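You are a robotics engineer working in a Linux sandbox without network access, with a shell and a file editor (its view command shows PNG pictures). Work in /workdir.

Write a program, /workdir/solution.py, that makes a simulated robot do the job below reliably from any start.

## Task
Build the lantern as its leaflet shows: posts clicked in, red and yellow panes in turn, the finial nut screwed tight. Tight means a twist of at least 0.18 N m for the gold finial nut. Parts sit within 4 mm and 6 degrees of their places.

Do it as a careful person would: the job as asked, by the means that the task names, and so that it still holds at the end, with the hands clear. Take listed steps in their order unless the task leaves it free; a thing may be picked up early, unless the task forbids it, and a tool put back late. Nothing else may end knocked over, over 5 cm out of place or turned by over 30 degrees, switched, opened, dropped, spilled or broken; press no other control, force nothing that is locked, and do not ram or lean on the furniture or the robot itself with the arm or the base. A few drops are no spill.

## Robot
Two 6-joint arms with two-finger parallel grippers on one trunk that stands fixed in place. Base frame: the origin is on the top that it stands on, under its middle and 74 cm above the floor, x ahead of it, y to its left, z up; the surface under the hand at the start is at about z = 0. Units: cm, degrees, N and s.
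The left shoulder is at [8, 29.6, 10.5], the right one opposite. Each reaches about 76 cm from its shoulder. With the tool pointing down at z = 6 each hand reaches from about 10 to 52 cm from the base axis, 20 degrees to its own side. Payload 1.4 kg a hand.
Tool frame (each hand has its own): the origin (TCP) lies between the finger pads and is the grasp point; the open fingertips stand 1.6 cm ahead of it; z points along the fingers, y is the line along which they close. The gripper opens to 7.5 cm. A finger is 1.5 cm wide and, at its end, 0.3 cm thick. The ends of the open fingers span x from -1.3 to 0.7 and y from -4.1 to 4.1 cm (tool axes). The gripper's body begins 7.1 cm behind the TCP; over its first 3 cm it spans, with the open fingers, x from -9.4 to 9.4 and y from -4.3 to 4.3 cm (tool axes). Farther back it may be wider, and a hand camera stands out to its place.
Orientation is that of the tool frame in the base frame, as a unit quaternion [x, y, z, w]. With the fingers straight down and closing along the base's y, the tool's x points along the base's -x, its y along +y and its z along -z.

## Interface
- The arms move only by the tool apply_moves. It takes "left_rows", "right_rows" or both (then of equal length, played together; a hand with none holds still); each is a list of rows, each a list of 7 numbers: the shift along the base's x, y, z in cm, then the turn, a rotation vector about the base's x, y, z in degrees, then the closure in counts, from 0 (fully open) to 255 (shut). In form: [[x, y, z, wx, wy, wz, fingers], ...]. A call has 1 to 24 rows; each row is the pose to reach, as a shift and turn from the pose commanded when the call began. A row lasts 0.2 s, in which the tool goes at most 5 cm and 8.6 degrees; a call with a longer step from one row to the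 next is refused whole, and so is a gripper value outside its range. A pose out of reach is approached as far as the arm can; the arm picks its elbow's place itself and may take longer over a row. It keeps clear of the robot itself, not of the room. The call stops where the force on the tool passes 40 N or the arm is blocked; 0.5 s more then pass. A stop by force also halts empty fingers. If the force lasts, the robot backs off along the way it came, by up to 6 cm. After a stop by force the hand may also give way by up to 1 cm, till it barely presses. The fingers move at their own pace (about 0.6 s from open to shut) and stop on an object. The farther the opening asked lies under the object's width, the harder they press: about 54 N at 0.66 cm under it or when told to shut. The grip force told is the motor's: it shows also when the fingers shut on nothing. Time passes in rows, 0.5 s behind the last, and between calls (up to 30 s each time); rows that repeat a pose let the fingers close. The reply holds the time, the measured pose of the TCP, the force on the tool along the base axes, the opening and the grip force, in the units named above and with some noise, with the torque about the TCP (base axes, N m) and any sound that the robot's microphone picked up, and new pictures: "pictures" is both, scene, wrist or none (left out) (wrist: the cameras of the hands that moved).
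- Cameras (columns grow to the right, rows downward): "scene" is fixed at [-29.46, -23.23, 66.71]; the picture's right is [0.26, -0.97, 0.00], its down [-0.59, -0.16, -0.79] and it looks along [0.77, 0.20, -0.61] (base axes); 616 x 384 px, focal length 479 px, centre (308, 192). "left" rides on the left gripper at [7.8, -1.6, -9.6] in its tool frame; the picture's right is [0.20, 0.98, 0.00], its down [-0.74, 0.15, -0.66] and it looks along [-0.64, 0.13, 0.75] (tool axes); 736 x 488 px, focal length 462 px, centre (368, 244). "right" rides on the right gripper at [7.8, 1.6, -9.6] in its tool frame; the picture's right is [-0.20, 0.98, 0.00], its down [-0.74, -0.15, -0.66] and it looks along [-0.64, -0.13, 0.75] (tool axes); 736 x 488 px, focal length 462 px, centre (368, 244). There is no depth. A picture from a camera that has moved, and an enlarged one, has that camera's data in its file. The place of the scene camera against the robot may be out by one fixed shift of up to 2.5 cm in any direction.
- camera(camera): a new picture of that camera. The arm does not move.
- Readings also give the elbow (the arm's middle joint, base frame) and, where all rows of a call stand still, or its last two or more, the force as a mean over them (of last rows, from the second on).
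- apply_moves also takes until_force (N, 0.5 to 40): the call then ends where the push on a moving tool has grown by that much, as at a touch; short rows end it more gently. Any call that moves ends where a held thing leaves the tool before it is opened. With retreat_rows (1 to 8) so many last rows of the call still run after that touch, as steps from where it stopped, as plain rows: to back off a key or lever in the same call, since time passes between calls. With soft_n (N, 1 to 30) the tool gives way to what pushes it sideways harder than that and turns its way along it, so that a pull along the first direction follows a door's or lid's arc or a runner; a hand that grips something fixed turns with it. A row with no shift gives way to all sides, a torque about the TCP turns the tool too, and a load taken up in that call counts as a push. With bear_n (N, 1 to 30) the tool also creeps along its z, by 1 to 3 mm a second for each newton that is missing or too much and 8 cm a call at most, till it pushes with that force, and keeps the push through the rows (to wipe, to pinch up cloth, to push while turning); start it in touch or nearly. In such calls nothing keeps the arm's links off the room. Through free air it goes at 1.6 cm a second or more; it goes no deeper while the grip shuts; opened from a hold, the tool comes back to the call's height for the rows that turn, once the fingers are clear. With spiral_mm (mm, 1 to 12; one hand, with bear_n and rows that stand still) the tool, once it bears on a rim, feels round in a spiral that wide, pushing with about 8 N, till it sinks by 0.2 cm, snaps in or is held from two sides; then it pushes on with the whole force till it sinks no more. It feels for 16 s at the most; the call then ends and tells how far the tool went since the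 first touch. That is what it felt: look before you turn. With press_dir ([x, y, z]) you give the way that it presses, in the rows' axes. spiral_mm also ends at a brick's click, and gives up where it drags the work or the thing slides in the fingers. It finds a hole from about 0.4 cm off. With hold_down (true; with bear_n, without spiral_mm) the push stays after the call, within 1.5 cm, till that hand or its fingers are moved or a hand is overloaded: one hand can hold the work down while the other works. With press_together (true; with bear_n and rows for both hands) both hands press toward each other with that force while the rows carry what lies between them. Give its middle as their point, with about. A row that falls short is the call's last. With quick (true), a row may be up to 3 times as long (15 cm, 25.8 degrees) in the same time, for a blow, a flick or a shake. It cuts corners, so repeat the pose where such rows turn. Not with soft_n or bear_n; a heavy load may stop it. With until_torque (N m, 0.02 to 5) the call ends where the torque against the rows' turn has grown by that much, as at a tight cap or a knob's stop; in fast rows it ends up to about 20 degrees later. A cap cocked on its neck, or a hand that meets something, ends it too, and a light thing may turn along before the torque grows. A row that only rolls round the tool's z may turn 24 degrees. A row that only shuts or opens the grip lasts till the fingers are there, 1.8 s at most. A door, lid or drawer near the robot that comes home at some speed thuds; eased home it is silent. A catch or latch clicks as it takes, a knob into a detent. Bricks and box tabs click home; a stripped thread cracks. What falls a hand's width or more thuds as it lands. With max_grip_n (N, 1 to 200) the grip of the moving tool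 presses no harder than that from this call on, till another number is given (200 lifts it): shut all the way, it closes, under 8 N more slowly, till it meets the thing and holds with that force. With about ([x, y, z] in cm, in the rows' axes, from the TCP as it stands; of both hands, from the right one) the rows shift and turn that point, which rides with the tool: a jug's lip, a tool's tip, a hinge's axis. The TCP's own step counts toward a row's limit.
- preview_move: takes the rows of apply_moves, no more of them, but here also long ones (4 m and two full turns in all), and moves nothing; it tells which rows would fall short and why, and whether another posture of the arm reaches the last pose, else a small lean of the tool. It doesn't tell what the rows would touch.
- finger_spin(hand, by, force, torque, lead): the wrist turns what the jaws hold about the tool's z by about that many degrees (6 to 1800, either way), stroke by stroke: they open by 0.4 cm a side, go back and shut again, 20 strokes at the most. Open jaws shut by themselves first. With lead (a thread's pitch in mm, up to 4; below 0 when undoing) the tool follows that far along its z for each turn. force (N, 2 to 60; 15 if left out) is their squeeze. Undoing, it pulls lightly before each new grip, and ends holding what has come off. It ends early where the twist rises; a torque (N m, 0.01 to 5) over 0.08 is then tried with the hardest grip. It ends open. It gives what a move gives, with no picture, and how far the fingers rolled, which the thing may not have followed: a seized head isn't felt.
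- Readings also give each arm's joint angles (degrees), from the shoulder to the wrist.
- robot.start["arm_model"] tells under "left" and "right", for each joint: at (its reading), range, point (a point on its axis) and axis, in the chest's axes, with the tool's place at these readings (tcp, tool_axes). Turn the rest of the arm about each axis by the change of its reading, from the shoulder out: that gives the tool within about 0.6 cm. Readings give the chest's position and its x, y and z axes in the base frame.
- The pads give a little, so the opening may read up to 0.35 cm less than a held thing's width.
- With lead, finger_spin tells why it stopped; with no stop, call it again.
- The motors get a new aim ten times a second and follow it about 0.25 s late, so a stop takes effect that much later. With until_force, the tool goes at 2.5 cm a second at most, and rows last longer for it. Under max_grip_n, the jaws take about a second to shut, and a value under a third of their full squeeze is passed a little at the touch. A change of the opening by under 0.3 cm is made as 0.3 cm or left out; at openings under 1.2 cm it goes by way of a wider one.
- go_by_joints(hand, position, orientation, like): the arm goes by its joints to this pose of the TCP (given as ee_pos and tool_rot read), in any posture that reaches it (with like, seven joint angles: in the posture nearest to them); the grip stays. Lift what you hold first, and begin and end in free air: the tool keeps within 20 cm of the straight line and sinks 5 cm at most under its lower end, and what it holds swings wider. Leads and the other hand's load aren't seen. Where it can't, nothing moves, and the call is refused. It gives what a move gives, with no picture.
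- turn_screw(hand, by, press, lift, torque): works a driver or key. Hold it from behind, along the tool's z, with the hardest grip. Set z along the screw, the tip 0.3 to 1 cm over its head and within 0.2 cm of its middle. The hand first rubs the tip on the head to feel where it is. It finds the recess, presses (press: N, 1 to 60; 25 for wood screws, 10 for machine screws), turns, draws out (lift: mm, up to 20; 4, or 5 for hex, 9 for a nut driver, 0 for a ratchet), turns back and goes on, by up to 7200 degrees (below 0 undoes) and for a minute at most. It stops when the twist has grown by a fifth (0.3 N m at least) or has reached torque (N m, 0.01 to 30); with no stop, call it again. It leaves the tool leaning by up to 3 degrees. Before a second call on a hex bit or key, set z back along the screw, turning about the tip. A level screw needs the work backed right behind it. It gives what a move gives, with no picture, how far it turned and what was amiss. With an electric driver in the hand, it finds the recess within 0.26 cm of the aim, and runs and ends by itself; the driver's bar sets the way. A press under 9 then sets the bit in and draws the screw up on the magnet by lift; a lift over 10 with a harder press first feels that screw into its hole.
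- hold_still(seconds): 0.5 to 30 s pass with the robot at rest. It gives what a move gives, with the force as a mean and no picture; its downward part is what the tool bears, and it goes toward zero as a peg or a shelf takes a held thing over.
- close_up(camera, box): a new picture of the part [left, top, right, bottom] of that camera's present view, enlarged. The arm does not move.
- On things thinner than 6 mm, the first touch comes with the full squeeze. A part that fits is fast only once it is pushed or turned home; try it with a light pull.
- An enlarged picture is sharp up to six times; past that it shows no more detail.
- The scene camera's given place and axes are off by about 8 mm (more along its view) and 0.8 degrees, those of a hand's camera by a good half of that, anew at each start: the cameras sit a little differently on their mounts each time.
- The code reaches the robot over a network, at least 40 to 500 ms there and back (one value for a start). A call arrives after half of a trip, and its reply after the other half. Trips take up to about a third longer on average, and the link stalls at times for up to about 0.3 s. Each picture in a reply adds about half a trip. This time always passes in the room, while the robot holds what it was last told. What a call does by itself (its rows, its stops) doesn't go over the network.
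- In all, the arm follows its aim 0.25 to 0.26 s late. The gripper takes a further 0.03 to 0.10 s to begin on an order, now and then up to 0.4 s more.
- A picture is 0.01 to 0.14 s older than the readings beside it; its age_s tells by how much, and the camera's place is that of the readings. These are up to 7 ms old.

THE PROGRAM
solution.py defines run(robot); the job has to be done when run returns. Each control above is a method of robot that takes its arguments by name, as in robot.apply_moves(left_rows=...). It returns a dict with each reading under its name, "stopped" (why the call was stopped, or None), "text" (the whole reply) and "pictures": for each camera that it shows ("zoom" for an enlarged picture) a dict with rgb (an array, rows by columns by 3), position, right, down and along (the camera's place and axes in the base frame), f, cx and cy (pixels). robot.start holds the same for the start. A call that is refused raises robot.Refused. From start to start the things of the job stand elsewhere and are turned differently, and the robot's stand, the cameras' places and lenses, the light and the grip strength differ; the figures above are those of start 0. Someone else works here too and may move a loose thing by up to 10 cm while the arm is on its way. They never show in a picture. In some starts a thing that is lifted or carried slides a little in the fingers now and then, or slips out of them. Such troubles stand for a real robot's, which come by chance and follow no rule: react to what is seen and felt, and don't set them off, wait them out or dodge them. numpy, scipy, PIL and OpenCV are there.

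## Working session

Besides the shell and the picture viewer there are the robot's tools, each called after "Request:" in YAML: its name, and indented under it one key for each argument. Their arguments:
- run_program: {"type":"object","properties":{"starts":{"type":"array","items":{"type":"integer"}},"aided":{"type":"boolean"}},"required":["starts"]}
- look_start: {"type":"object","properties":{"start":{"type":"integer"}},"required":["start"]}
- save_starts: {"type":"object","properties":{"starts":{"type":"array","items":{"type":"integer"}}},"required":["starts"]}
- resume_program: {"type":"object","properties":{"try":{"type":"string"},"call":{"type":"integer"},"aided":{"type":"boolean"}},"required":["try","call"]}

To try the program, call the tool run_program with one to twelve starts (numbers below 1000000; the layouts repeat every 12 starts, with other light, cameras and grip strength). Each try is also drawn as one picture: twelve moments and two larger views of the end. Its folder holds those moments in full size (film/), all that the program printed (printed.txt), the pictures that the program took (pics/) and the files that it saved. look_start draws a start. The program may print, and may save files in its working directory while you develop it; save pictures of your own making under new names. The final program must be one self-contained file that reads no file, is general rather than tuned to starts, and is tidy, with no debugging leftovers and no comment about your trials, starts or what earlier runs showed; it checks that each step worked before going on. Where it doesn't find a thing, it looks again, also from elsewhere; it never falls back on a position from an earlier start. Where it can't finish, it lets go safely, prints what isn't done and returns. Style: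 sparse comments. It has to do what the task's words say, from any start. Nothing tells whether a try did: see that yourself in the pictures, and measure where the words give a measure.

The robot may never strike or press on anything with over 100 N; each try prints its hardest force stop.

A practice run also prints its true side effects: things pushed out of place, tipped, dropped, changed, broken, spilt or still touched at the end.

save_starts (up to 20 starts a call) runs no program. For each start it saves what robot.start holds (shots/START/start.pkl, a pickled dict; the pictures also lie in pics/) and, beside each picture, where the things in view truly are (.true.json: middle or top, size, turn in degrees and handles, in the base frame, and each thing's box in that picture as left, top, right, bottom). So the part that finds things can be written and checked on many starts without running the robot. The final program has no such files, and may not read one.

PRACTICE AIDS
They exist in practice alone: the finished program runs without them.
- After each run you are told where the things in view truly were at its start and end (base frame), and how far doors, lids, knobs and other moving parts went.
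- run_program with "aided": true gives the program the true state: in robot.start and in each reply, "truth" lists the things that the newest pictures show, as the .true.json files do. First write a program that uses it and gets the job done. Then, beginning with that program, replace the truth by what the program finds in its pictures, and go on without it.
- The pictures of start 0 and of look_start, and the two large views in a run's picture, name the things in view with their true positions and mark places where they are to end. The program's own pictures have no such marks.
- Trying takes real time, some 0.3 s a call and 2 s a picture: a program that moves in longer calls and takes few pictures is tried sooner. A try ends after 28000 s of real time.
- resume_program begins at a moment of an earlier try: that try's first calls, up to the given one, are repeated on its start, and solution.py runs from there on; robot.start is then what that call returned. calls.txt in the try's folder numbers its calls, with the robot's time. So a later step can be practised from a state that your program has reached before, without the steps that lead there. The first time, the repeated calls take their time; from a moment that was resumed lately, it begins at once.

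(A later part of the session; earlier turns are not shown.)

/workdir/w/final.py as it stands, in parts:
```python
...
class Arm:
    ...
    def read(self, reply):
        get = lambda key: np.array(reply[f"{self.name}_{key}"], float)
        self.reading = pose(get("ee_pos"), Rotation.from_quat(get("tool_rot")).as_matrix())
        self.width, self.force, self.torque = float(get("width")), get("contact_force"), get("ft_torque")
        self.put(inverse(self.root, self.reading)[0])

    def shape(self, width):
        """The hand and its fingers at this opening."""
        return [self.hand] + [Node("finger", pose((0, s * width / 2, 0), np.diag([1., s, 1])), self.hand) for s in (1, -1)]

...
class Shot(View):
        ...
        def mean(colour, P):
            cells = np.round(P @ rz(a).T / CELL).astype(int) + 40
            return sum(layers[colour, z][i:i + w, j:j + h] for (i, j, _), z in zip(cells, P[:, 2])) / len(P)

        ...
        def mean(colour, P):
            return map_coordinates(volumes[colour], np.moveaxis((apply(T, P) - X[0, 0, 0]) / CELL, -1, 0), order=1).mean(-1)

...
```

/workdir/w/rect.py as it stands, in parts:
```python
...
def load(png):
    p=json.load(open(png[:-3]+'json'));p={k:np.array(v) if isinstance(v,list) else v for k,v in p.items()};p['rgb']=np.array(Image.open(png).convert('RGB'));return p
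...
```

View /workdir/runs/066_start437/film.png

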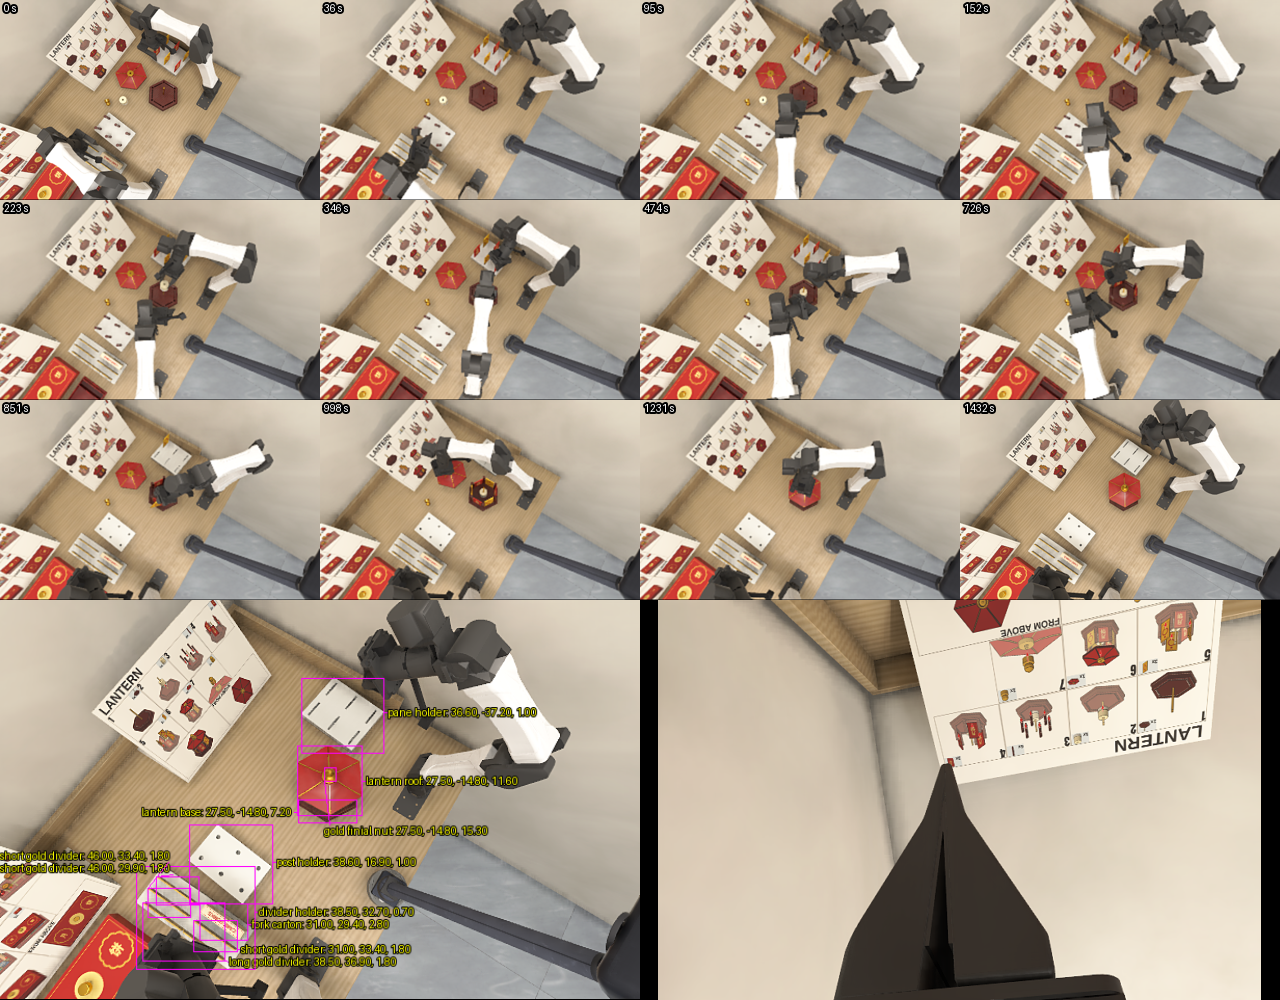

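Request:
run_program:
  starts: [438,439,440,441,442,443]

```text
start 438: the program ran to its end; ended at 1490 s after 822 calls; force stops 0; side effects: none; picture: runs/067_start438/film.png
truly, at the start (base frame, cm): lantern base middle [23.6, -12.6, 7.2], turned 23.0 degrees; red lantern pane middle [25.8, -32.8, 5.1], turned -89.0 degrees; yellow lantern pane middle [26.0, -41.4, 5.1], turned -89.0 degrees; red lantern pane middle [33.5, -41.2, 5.1], turned -89.0 degrees; yellow lantern pane middle [33.3, -32.6, 5.1], turned -89.0 degrees; red lantern pane middle [40.8, -32.4, 5.1], turned -89.0 degrees; yellow lantern pane middle [41.0, -41.0, 5.1], turned -89.0 degrees; ring light middle [51.6, -31.9, 2.2], turned -72.0 degrees; lantern roof middle [46.9, -13.1, 1.9], turned -94.0 degrees; lantern post middle [17.0, 21.3, 5.3], turned -99.0 degrees; lantern post middle [15.9, 14.4, 5.3], turned -99.0 degrees; lantern post middle [23.9, 20.3, 5.3], turned -99.0 degrees; lantern post middle [22.9, 13.3, 5.3], turned -99.0 degrees; lantern post middle [30.9, 19.2, 5.3], turned -99.0 degrees; lantern post middle [29.8, 12.3, 5.3], turned -99.0 degrees; gold finial nut middle [54.1, 9.7, 1.3], turned -113.0 degrees
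truly, at the end (base frame, cm): lantern base middle [23.2, -13.0, 7.2], turned 23.0 degrees; yellow lantern pane middle [20.8, -7.2, 5.7], turned 23.0 degrees; red lantern pane middle [17.0, -12.2, 5.7], turned 83.0 degrees; red lantern pane middle [27.1, -7.8, 5.7], turned -37.0 degrees; lantern roof middle [23.3, -13.0, 11.6], turned -38.0 degrees; lantern post middle [29.8, -10.2, 5.9], turned -146.0 degrees; lantern post middle [17.5, -8.6, 5.9], turned -169.0 degrees; lantern post middle [24.1, -5.8, 5.9], turned -97.0 degrees; lantern post middle [16.6, -15.8, 5.9], turned -127.0 degrees; gold finial nut middle [23.2, -13.0, 15.3], turned 159.0 degrees; fork carton middle [26.0, 29.4, 2.8], turned -90.0 degrees; short gold divider middle [26.0, 33.4, 1.8], turned 0.0 degrees; long gold divider middle [33.5, 36.9, 1.8], turned 0.0 degrees; divider holder middle [33.5, 32.7, 0.7], turned -90.0 degrees; pane holder middle [33.4, -36.9, 1.0], turned -89.0 degrees; short gold divider middle [41.0, 29.9, 1.8], turned 0.0 degrees
Setback: the roof slipped out of the fingers
The nut's twist is 0.34 N m.
The lantern is built.

start 439: the program ran to its end; ended at 1391 s after 1021 calls; force stops 0; side effects: none; picture: runs/067_start439/film.png
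truly, at the start (base frame, cm): lantern base middle [32.0, -11.0, 7.2], turned -90.0 degrees; red lantern pane middle [36.1, -26.1, 5.1], turned -102.0 degrees; yellow lantern pane middle [34.3, -34.5, 5.1], turned -102.0 degrees; red lantern pane middle [41.7, -36.1, 5.1], turned -102.0 degrees; yellow lantern pane middle [43.5, -27.7, 5.1], turned -102.0 degrees; red lantern pane middle [50.8, -29.3, 5.1], turned -102.0 degrees; yellow lantern pane middle [49.0, -37.7, 5.1], turned -102.0 degrees; ring light middle [16.7, -4.5, 2.2], turned 152.0 degrees; lantern roof middle [50.7, -10.6, 1.9], turned -90.0 degrees; lantern post middle [29.2, 22.1, 5.3], turned -108.0 degrees; lantern post middle [27.0, 15.5, 5.3], turned -108.0 degrees; lantern post middle [35.8, 19.9, 5.3], turned -108.0 degrees; lantern post middle [33.6, 13.3, 5.3], turned -108.0 degrees; lantern post middle [42.5, 17.7, 5.3], turned -108.0 degrees; lantern post middle [40.2, 11.1, 5.3], turned -108.0 degrees; gold finial nut middle [54.6, 17.9, 1.3], turned -147.0 degrees
truly, at the end (base frame, cm): lantern base middle [31.6, -11.3, 7.2], turned -90.0 degrees; red lantern pane middle [25.4, -11.4, 5.7], turned -90.0 degrees; yellow lantern pane middle [28.5, -5.9, 5.7], turned 30.0 degrees; lantern roof middle [31.8, -11.3, 11.6], turned -89.0 degrees; lantern post middle [25.4, -15.0, 5.9], turned -149.0 degrees; lantern post middle [25.4, -7.8, 5.9], turned -170.0 degrees; gold finial nut middle [31.6, -11.3, 15.3], turned -61.0 degrees; fork carton middle [31.0, 34.4, 2.8], turned -90.0 degrees; divider holder middle [38.5, 37.7, 0.7], turned -90.0 degrees; post holder middle [34.7, 16.6, 1.0], turned -109.0 degrees; long gold divider middle [38.5, 41.9, 1.8], turned 0.0 degrees;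 pane holder middle [42.6, -31.9, 1.0], turned -102.0 degrees; short gold divider middle [46.0, 34.9, 1.8], turned 0.0 degrees; short gold divider middle [46.0, 38.4, 1.8], turned 0.0 degrees
The nut's twist is 0.41 N m.
The lantern is built.

start 440: the program ran to its end; ended at 1548 s after 838 calls; force stops 0; side effects: none; picture: runs/067_start440/film.png
truly, at the start (base frame, cm): lantern base middle [16.1, -10.5, 7.2], turned 90.0 degrees; red lantern pane middle [21.6, -29.4, 5.1], turned -82.0 degrees; yellow lantern pane middle [22.8, -37.9, 5.1], turned -82.0 degrees; red lantern pane middle [30.2, -36.9, 5.1], turned -82.0 degrees; yellow lantern pane middle [29.0, -28.4, 5.1], turned -82.0 degrees; red lantern pane middle [36.5, -27.3, 5.1], turned -82.0 degrees; yellow lantern pane middle [37.6, -35.9, 5.1], turned -82.0 degrees; ring light middle [9.9, 3.2, 2.2], turned -1.0 degrees; lantern roof middle [40.5, -5.7, 1.9], turned 174.0 degrees; lantern post middle [26.1, 22.0, 5.3], turned -78.0 degrees; lantern post middle [27.6, 15.1, 5.3], turned -78.0 degrees; lantern post middle [33.0, 23.4, 5.3], turned -78.0 degrees; lantern post middle [34.4, 16.6, 5.3], turned -78.0 degrees; lantern post middle [39.8, 24.9, 5.3], turned -78.0 degrees; lantern post middle [41.3, 18.1, 5.3], turned -78.0 degrees; gold finial nut middle [49.0, 12.4, 1.3], turned -16.0 degrees
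truly, at the end (base frame, cm): lantern base middle [16.2, -10.2, 7.2], turned 90.0 degrees; lantern roof middle [16.3, -10.2, 11.6], turned -150.0 degrees; gold finial nut middle [16.2, -10.2, 15.3], turned -12.0 degrees; fork carton middle [21.0, 34.4, 2.8], turned -90.0 degrees; pane holder middle [29.6, -32.6, 1.0], turned -82.0 degrees; short gold divider middle [21.0, 38.4, 1.8], turned 0.0 degrees; short gold divider middle [36.0, 34.9, 1.8], turned 0.0 degrees; divider holder middle [28.5, 37.7, 0.7], turned -90.0 degrees; long gold divider middle [28.5, 41.9, 1.8], turned 0.0 degrees; short gold divider middle [36.0, 38.4, 1.8], turned 0.0 degrees; post holder middle [33.7, 20.0, 1.0], turned -78.0 degrees
The nut's twist is 0.37 N m.
The lantern is built.

start 441: the program ran to its end; ended at 1211 s after 806 calls; force stops 0; side effects: none; picture: runs/067_start441/film.png
truly, at the start (base frame, cm): lantern base middle [20.9, -9.4, 7.2], turned -140.0 degrees; red lantern pane middle [23.7, -27.6, 5.1], turned -95.0 degrees; yellow lantern pane middle [23.0, -36.2, 5.1], turned -95.0 degrees; red lantern pane middle [30.5, -36.8, 5.1], turned -95.0 degrees; yellow lantern pane middle [31.2, -28.2, 5.1], turned -95.0 degrees; red lantern pane middle [38.6, -28.8, 5.1], turned -95.0 degrees; yellow lantern pane middle [37.9, -37.4, 5.1], turned -95.0 degrees; ring light middle [14.3, 9.7, 2.2], turned -109.0 degrees; lantern roof middle [46.7, -11.1, 1.9], turned -95.0 degrees; lantern post middle [28.2, 25.3, 5.3], turned -104.0 degrees; lantern post middle [26.5, 18.5, 5.3], turned -104.0 degrees; lantern post middle [35.0, 23.6, 5.3], turned -104.0 degrees; lantern post middle [33.3, 16.8, 5.3], turned -104.0 degrees; lantern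 post middle [41.8, 22.0, 5.3], turned -104.0 degrees; lantern post middle [40.1, 15.2, 5.3], turned -104.0 degrees; gold finial nut middle [51.4, 4.1, 1.3], turned -100.0 degrees
truly, at the end (base frame, cm): lantern base middle [20.9, -9.2, 7.2], turned -141.0 degrees; red lantern pane middle [23.1, -3.4, 5.7], turned 159.0 degrees; lantern roof middle [20.9, -9.3, 11.6], turned -80.0 degrees; lantern post middle [19.8, -2.1, 5.9], turned -122.0 degrees; lantern post middle [26.5, -4.7, 5.9], turned -170.0 degrees; gold finial nut middle [20.9, -9.2, 15.3], turned 148.0 degrees; fork carton middle [26.0, 34.4, 2.8], turned -90.0 degrees; short gold divider middle [26.0, 38.4, 1.8], turned 0.0 degrees; pane holder middle [30.8, -32.5, 1.0], turned -95.0 degrees; post holder middle [34.2, 20.2, 1.0], turned -104.0 degrees; divider holder middle [33.5, 37.7, 0.7], turned -90.0 degrees; long gold divider middle [33.5, 41.9, 1.8], turned 0.0 degrees; short gold divider middle [41.0, 34.9, 1.8], turned 0.0 degrees; short gold divider middle [41.0, 38.4, 1.8], turned 0.0 degrees
The nut's twist is 0.38 N m.
The lantern is built.

start 442: the program ran to its end; ended at 1393 s after 971 calls; force stops 0; side effects: none; picture: runs/067_start442/film.png
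truly, at the start (base frame, cm): lantern base middle [22.9, -9.8, 7.2], turned 79.0 degrees; red lantern pane middle [36.2, -27.3, 5.1], turned -96.0 degrees; yellow lantern pane middle [35.3, -35.9, 5.1], turned -96.0 degrees; red lantern pane middle [42.8, -36.7, 5.1], turned -96.0 degrees; yellow lantern pane middle [43.7, -28.1, 5.1], turned -96.0 degrees; red lantern pane middle [51.1, -28.9, 5.1], turned -96.0 degrees; yellow lantern pane middle [50.2, -37.4, 5.1], turned -96.0 degrees; ring light middle [57.2, 16.0, 2.2], turned 59.0 degrees; lantern roof middle [51.4, -9.0, 1.9], turned -85.0 degrees; lantern post middle [23.6, 24.0, 5.3], turned -115.0 degrees; lantern post middle [20.6, 17.6, 5.3], turned -115.0 degrees; lantern post middle [29.9, 21.0, 5.3], turned -115.0 degrees; lantern post middle [27.0, 14.7, 5.3], turned -115.0 degrees; lantern post middle [36.3, 18.1, 5.3], turned -115.0 degrees; lantern post middle [33.4, 11.7, 5.3], turned -115.0 degrees; gold finial nut middle [36.0, -7.7, 1.3], turned 101.0 degrees
truly, at the end (base frame, cm): lantern base middle [23.3, -9.3, 7.2], turned 75.0 degrees; red lantern pane middle [17.3, -7.7, 5.7], turned -105.0 degrees; yellow lantern pane middle [21.7, -3.3, 5.7], turned 15.0 degrees; lantern roof middle [23.3, -9.4, 11.6], turned -44.0 degrees; lantern post middle [18.2, -4.2, 5.9], turned 165.0 degrees; lantern post middle [16.3, -11.2, 5.9], turned -167.0 degrees; gold finial nut middle [23.3, -9.3, 15.3], turned -167.0 degrees; fork carton middle [31.0, 34.4, 2.8], turned -90.0 degrees; short gold divider middle [31.0, 38.4, 1.8], turned 0.0 degrees; post holder middle [28.5, 17.9, 1.0], turned -115.0 degrees; divider holder middle [38.5, 37.7, 0.7], turned -90.0 degrees; long gold divider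 middle [38.5, 41.9, 1.8], turned 0.0 degrees; pane holder middle [43.2, -32.4, 1.0], turned -96.0 degrees; short gold divider middle [46.0, 34.9, 1.8], turned 0.0 degrees; short gold divider middle [46.0, 38.4, 1.8], turned 0.0 degrees
The nut's twist is 0.38 N m.
The lantern is built.

start 443: the program ran to its end; ended at 1210 s after 849 calls; force stops 0; side effects: none; picture: runs/067_start443/film.png
truly, at the start (base frame, cm): lantern base middle [36.0, -7.0, 7.2], turned -14.0 degrees; red lantern pane middle [52.5, -5.3, 5.1], turned -3.0 degrees; yellow lantern pane middle [61.1, -5.8, 5.1], turned -3.0 degrees; red lantern pane middle [61.5, 1.7, 5.1], turned -3.0 degrees; yellow lantern pane middle [52.9, 2.2, 5.1], turned -3.0 degrees; red lantern pane middle [53.4, 9.7, 5.1], turned -3.0 degrees; yellow lantern pane middle [61.9, 9.2, 5.1], turned -3.0 degrees; ring light middle [3.1, 14.7, 2.2], turned 36.0 degrees; lantern roof middle [34.2, 16.7, 1.9], turned -1.0 degrees; lantern post middle [13.0, 0.5, 5.3], turned 4.0 degrees; lantern post middle [20.0, 0.9, 5.3], turned 4.0 degrees; lantern post middle [12.5, 7.5, 5.3], turned 4.0 degrees; lantern post middle [19.5, 7.9, 5.3], turned 4.0 degrees; lantern post middle [12.0, 14.5, 5.3], turned 4.0 degrees; lantern post middle [19.0, 14.9, 5.3], turned 4.0 degrees; gold finial nut middle [16.2, -10.0, 1.3], turned 152.0 degrees
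truly, at the end (base frame, cm): lantern base middle [35.8, -6.9, 7.2], turned -15.0 degrees; yellow lantern pane middle [29.8, -8.4, 5.7], turned -75.0 degrees; lantern roof middle [36.0, -6.8, 11.6], turned -15.0 degrees; lantern post middle [30.7, -11.9, 5.9], turned -38.0 degrees; gold finial nut middle [35.8, -6.9, 15.3], turned 158.0 degrees; lantern leaflet middle [36.0, 37.1, 13.3], turned 0.0 degrees; post holder middle [16.0, 7.7, 1.0], turned 4.0 degrees
The nut's twist is 0.33 N m.
The lantern is built.
```

```bash
cd /workdir && cmp solution.py w/final_v3.py && echo same; for d in runs/066_* runs/067_*; do cmp -s $d/solution.py solution.py && echo "$d same file: $(tr '\n' '|' < $d/printed.txt)"; done; ls runs/067_start440/pics | wc -l; ls runs/067_start440/pics | tail -12; cat w/mont.py
```

```text
same
runs/066_start432 same file: The nut's twist is 0.32 N m.|The lantern is built.|
runs/066_start433 same file: The nut's twist is 0.34 N m.|The lantern is built.|
runs/066_start434 same file: Setback: the roof does not sit right|Setback: the nut lies otherwise than planned|The nut's twist is 0.42 N m.|The lantern is built.|
runs/066_start435 same file: The nut's twist is 0.32 N m.|The lantern is built.|
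runs/066_start436 same file: The nut's twist is 0.31 N m.|The lantern is built.|
runs/066_start437 same file: Setback: the ring is not seen where it was|The nut's twist is 0.37 N m.|The lantern is built.|
runs/067_start438 same file: Setback: the roof slipped out of the fingers|The nut's twist is 0.34 N m.|The lantern is built.|
runs/067_start439 same file: The nut's twist is 0.41 N m.|The lantern is built.|
runs/067_start440 same file: The nut's twist is 0.37 N m.|The lantern is built.|
runs/067_start441 same file: The nut's twist is 0.38 N m.|The lantern is built.|
runs/067_start442 same file: The nut's twist is 0.38 N m.|The lantern is built.|
runs/067_start443 same file: The nut's twist is 0.33 N m.|The lantern is built.|
372
885_left.json
885_left.png
887_left.json
887_left.png
890_right.json
890_right.png
893_right.json
893_right.png
896_right.json
896_right.png
900_right.json
900_right.png
import sys
from PIL import Image, ImageDraw
out=sys.argv[1]; cols=int(sys.argv[2]); sc=float(sys.argv[3]); fs=sys.argv[4:]
ims=[Image.open(f).convert('RGB') for f in fs]
w=int(max(i.width for i in ims)*sc); h=int(max(i.height for i in ims)*sc)
rows=(len(ims)+cols-1)//cols
m=Image.new('RGB',(w*cols,h*rows))
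for k,i in enumerate(ims):
    j=i.resize((int(i.width*sc),int(i.height*sc)),Image.LANCZOS)
    ImageDraw.Draw(j).text((3,3),fs[k].split('/')[-1],fill=(0,255,255))
    m.paste(j,((k%cols)*w,(k//cols)*h))
m.save(out)
```

View /workdir/runs/067_start438/film.png

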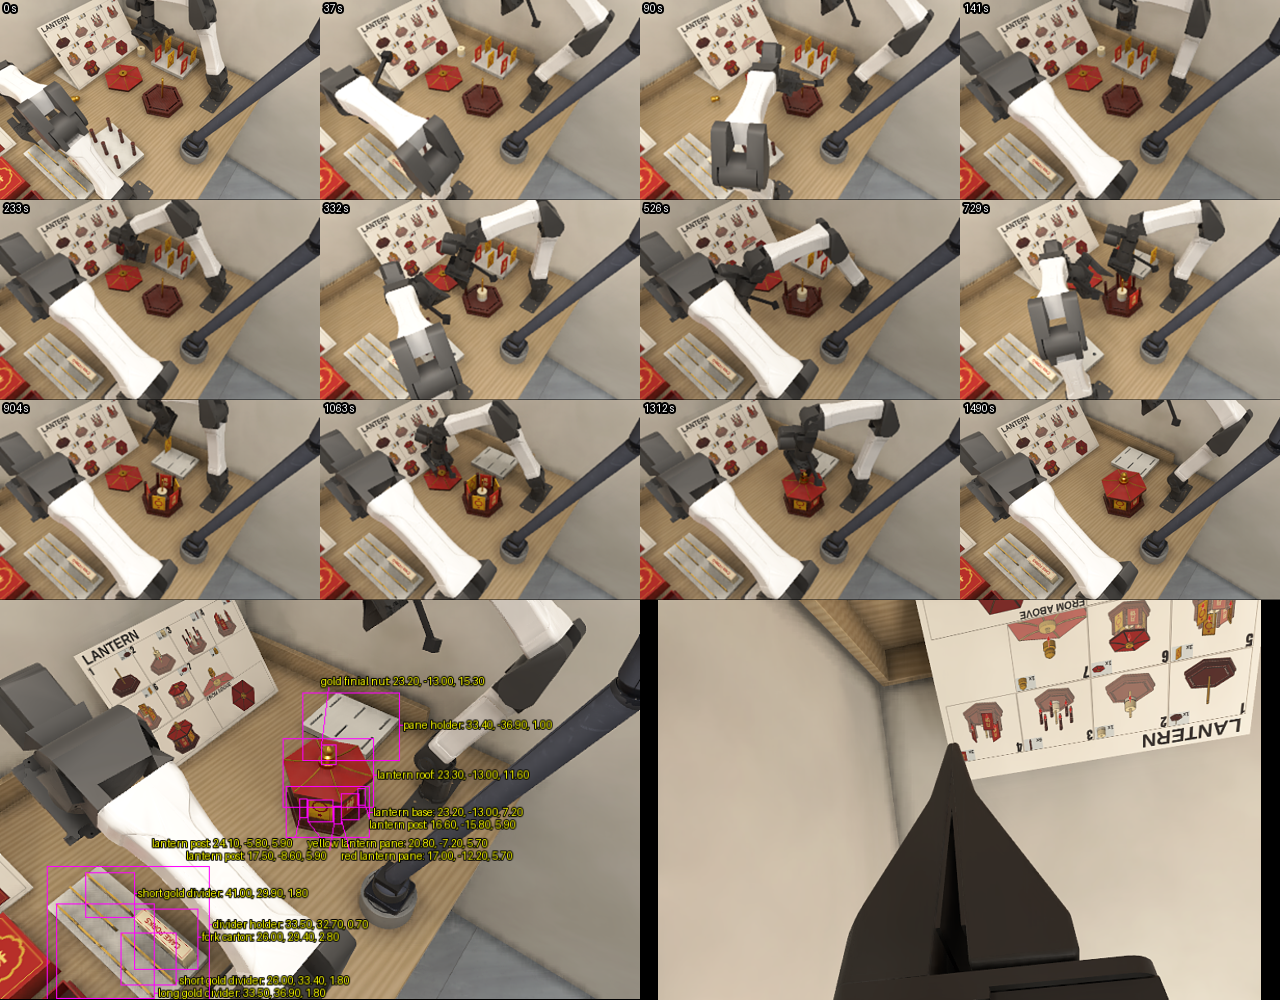

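```bash
cd /workdir && cat runs/067_start440/pics/900_right.json | head -c 600; echo; cat > w/t97.py <<'E'
import glob, json, os, numpy as np, cv2
from PIL import Image, ImageDraw
B={432:(36.1,-14.3),433:(19.4,-12.9),434:(20,-7.9),435:(27.2,-7.4),436:(23.1,-10.8),437:(27.5,-14.8),438:(23.2,-13),439:(31.6,-11.3),440:(16.2,-10.2),441:(20.9,-9.2),442:(23.3,-9.3),443:(35.8,-6.9)}
out=Image.new('RGB',(4*400,3*400))
for k,(s,b) in enumerate(B.items()):
    d=glob.glob(f'runs/06[67]_start{s}')[0]
    fs=sorted([f for f in glob.glob(d+'/pics/*.json') if 'left' in f or 'right' in f], key=lambda f:int(os.path.basename(f).split('_')[0]))
    rows=[]
    for f in fs[len(fs)//3:]:
        j=json.load(open(f)); g=lambda *n: np.array(next(j[x] for x in n if x in j),float)
        p,R=g('position'),np.array([g('right'),g('down'),g('along')])
        def pr(P):
            X=(np.array(P)-p)@R.T
            return X[:,:2]/np.maximum(X[:,2:],1e-3)*g('f')+[g('cx'),g('cy')]
        a=np.arange(12)*np.pi/6
        rim=pr([(b[0]+8*np.cos(t),b[1]+8*np.sin(t),z) for t in a for z in (1,11)])
        im=np.array(Image.open(f[:-4]+'png').convert('RGB')); H,W=im.shape[:2]
        inside=((rim>0)&(rim<(W,H))).all(1).mean()
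        if inside<0.7: continue
        m=np.zeros((H,W),np.uint8); cv2.fillConvexPoly(m,cv2.convexHull(rim.astype(np.int32)),1)
        hsv=cv2.cvtColor(im,cv2.COLOR_RGB2HSV)[m>0].astype(int)
        yellow=((hsv[:,0]>13)&(hsv[:,0]<30)&(hsv[:,1]>170)&(hsv[:,2]>90)).mean()
        red=(((hsv[:,0]<8)|(hsv[:,0]>172))&(hsv[:,1]>130)&(hsv[:,2]>120)).mean()
        rows.append((f,yellow,red,inside,rim))
    roofed=next((i for i in range(len(rows)) if all(r[2]>0.3 for r in rows[i:i+2])),len(rows))
    f,_,_,_,rim=max(rows[max(roofed-12,0):roofed],key=lambda r:r[1]*r[3]**2)
    c,h=(rim.min(0)+rim.max(0))/2,np.ptp(rim,axis=0).max()/2*1.25
    t=Image.open(f[:-4]+'png').convert('RGB').crop((*(c-h),*(c+h))).resize((400,400),Image.LANCZOS)
    ImageDraw.Draw(t).text((4,4),f'{s} {os.path.basename(f)}',fill=(0,255,255))
    out.paste(t,(k%4*400,k//4*400))
out.save('w/open12.png')
E
python3 w/t97.py && echo ok
```

```text
{"position": [46.71, -13.98, 35.17], "right": [0.9523, -0.2246, -0.2066], "down": [-0.2539, -0.9587, -0.1283], "along": [-0.1693, 0.1747, -0.97], "f": 461.9, "cx": 368.0, "cy": 244.0, "age_s": 0.018}
ok
```

View /workdir/w/open12.png

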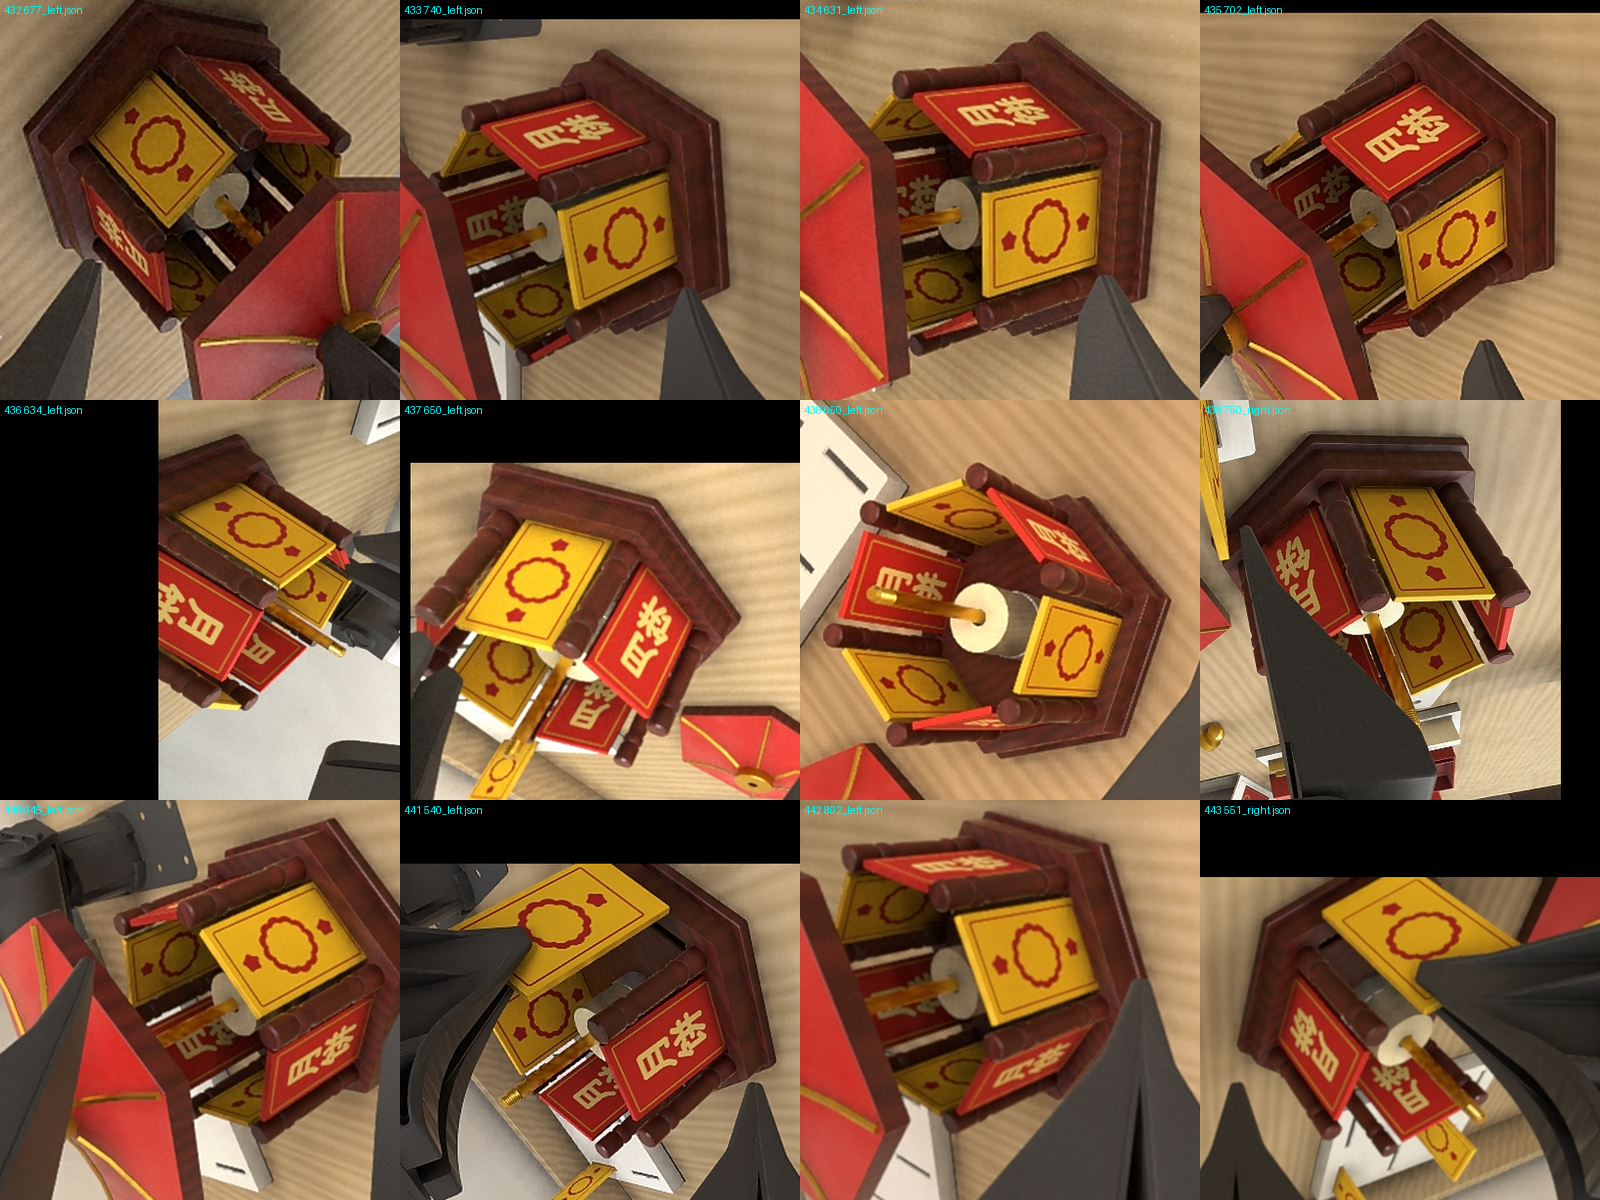

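```bash
cd /workdir && python3 - <<'E'
s=open('w/t97.py').read()
s=s.replace("out=Image.new('RGB',(4*400,3*400))","B={k:B[k] for k in (437,439,441,443)}\nout=Image.new('RGB',(6*280,4*280))")
a=s.index("    f,_,_,_,rim=max")
s=s[:a]+'''    for i,(f,_,_,_,rim) in enumerate(rows[max(roofed-5,0):roofed+1]):
        c,h=(rim.min(0)+rim.max(0))/2,np.ptp(rim,axis=0).max()/2*1.25
        t=Image.open(f[:-4]+'png').convert('RGB').crop((*(c-h),*(c+h))).resize((280,280),Image.LANCZOS)
        ImageDraw.Draw(t).text((4,4),f'{s} {os.path.basename(f)}',fill=(0,255,255))
        out.paste(t,(i*280,k*280))
out.save('w/open4.png')
'''
exec(s)
E
```

```text
(no output)
```

View /workdir/w/open4.png

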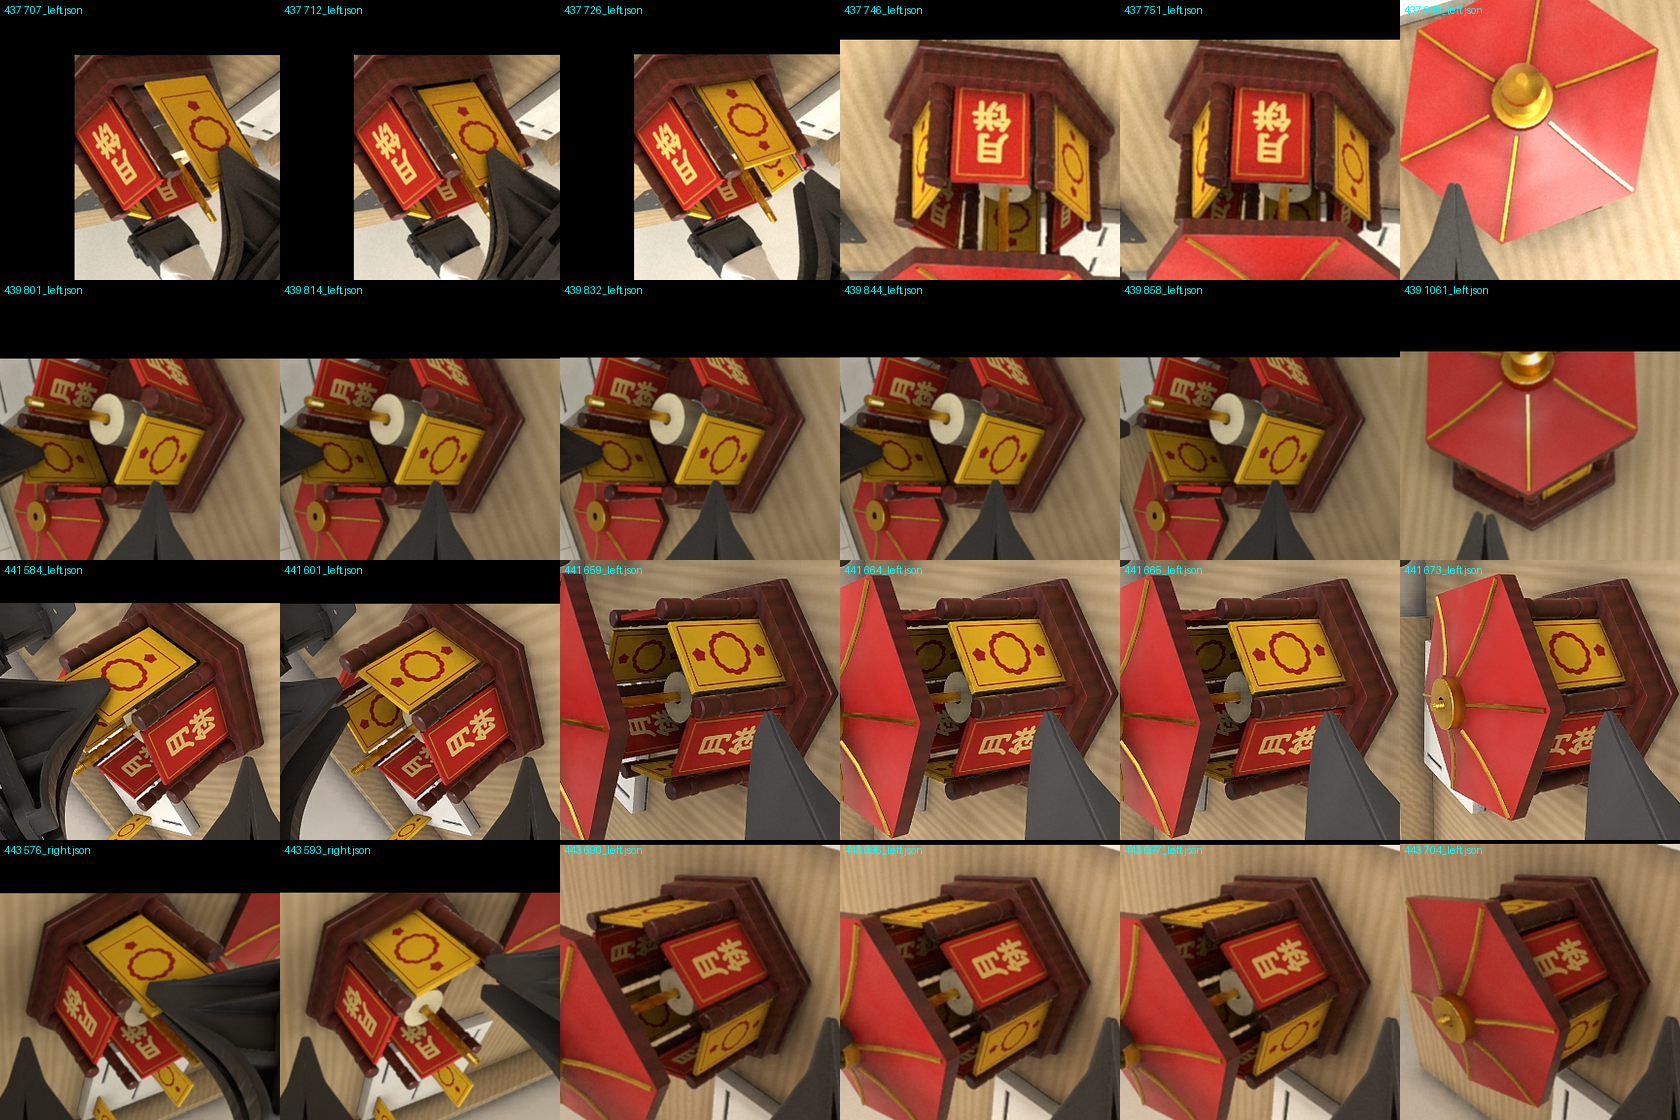

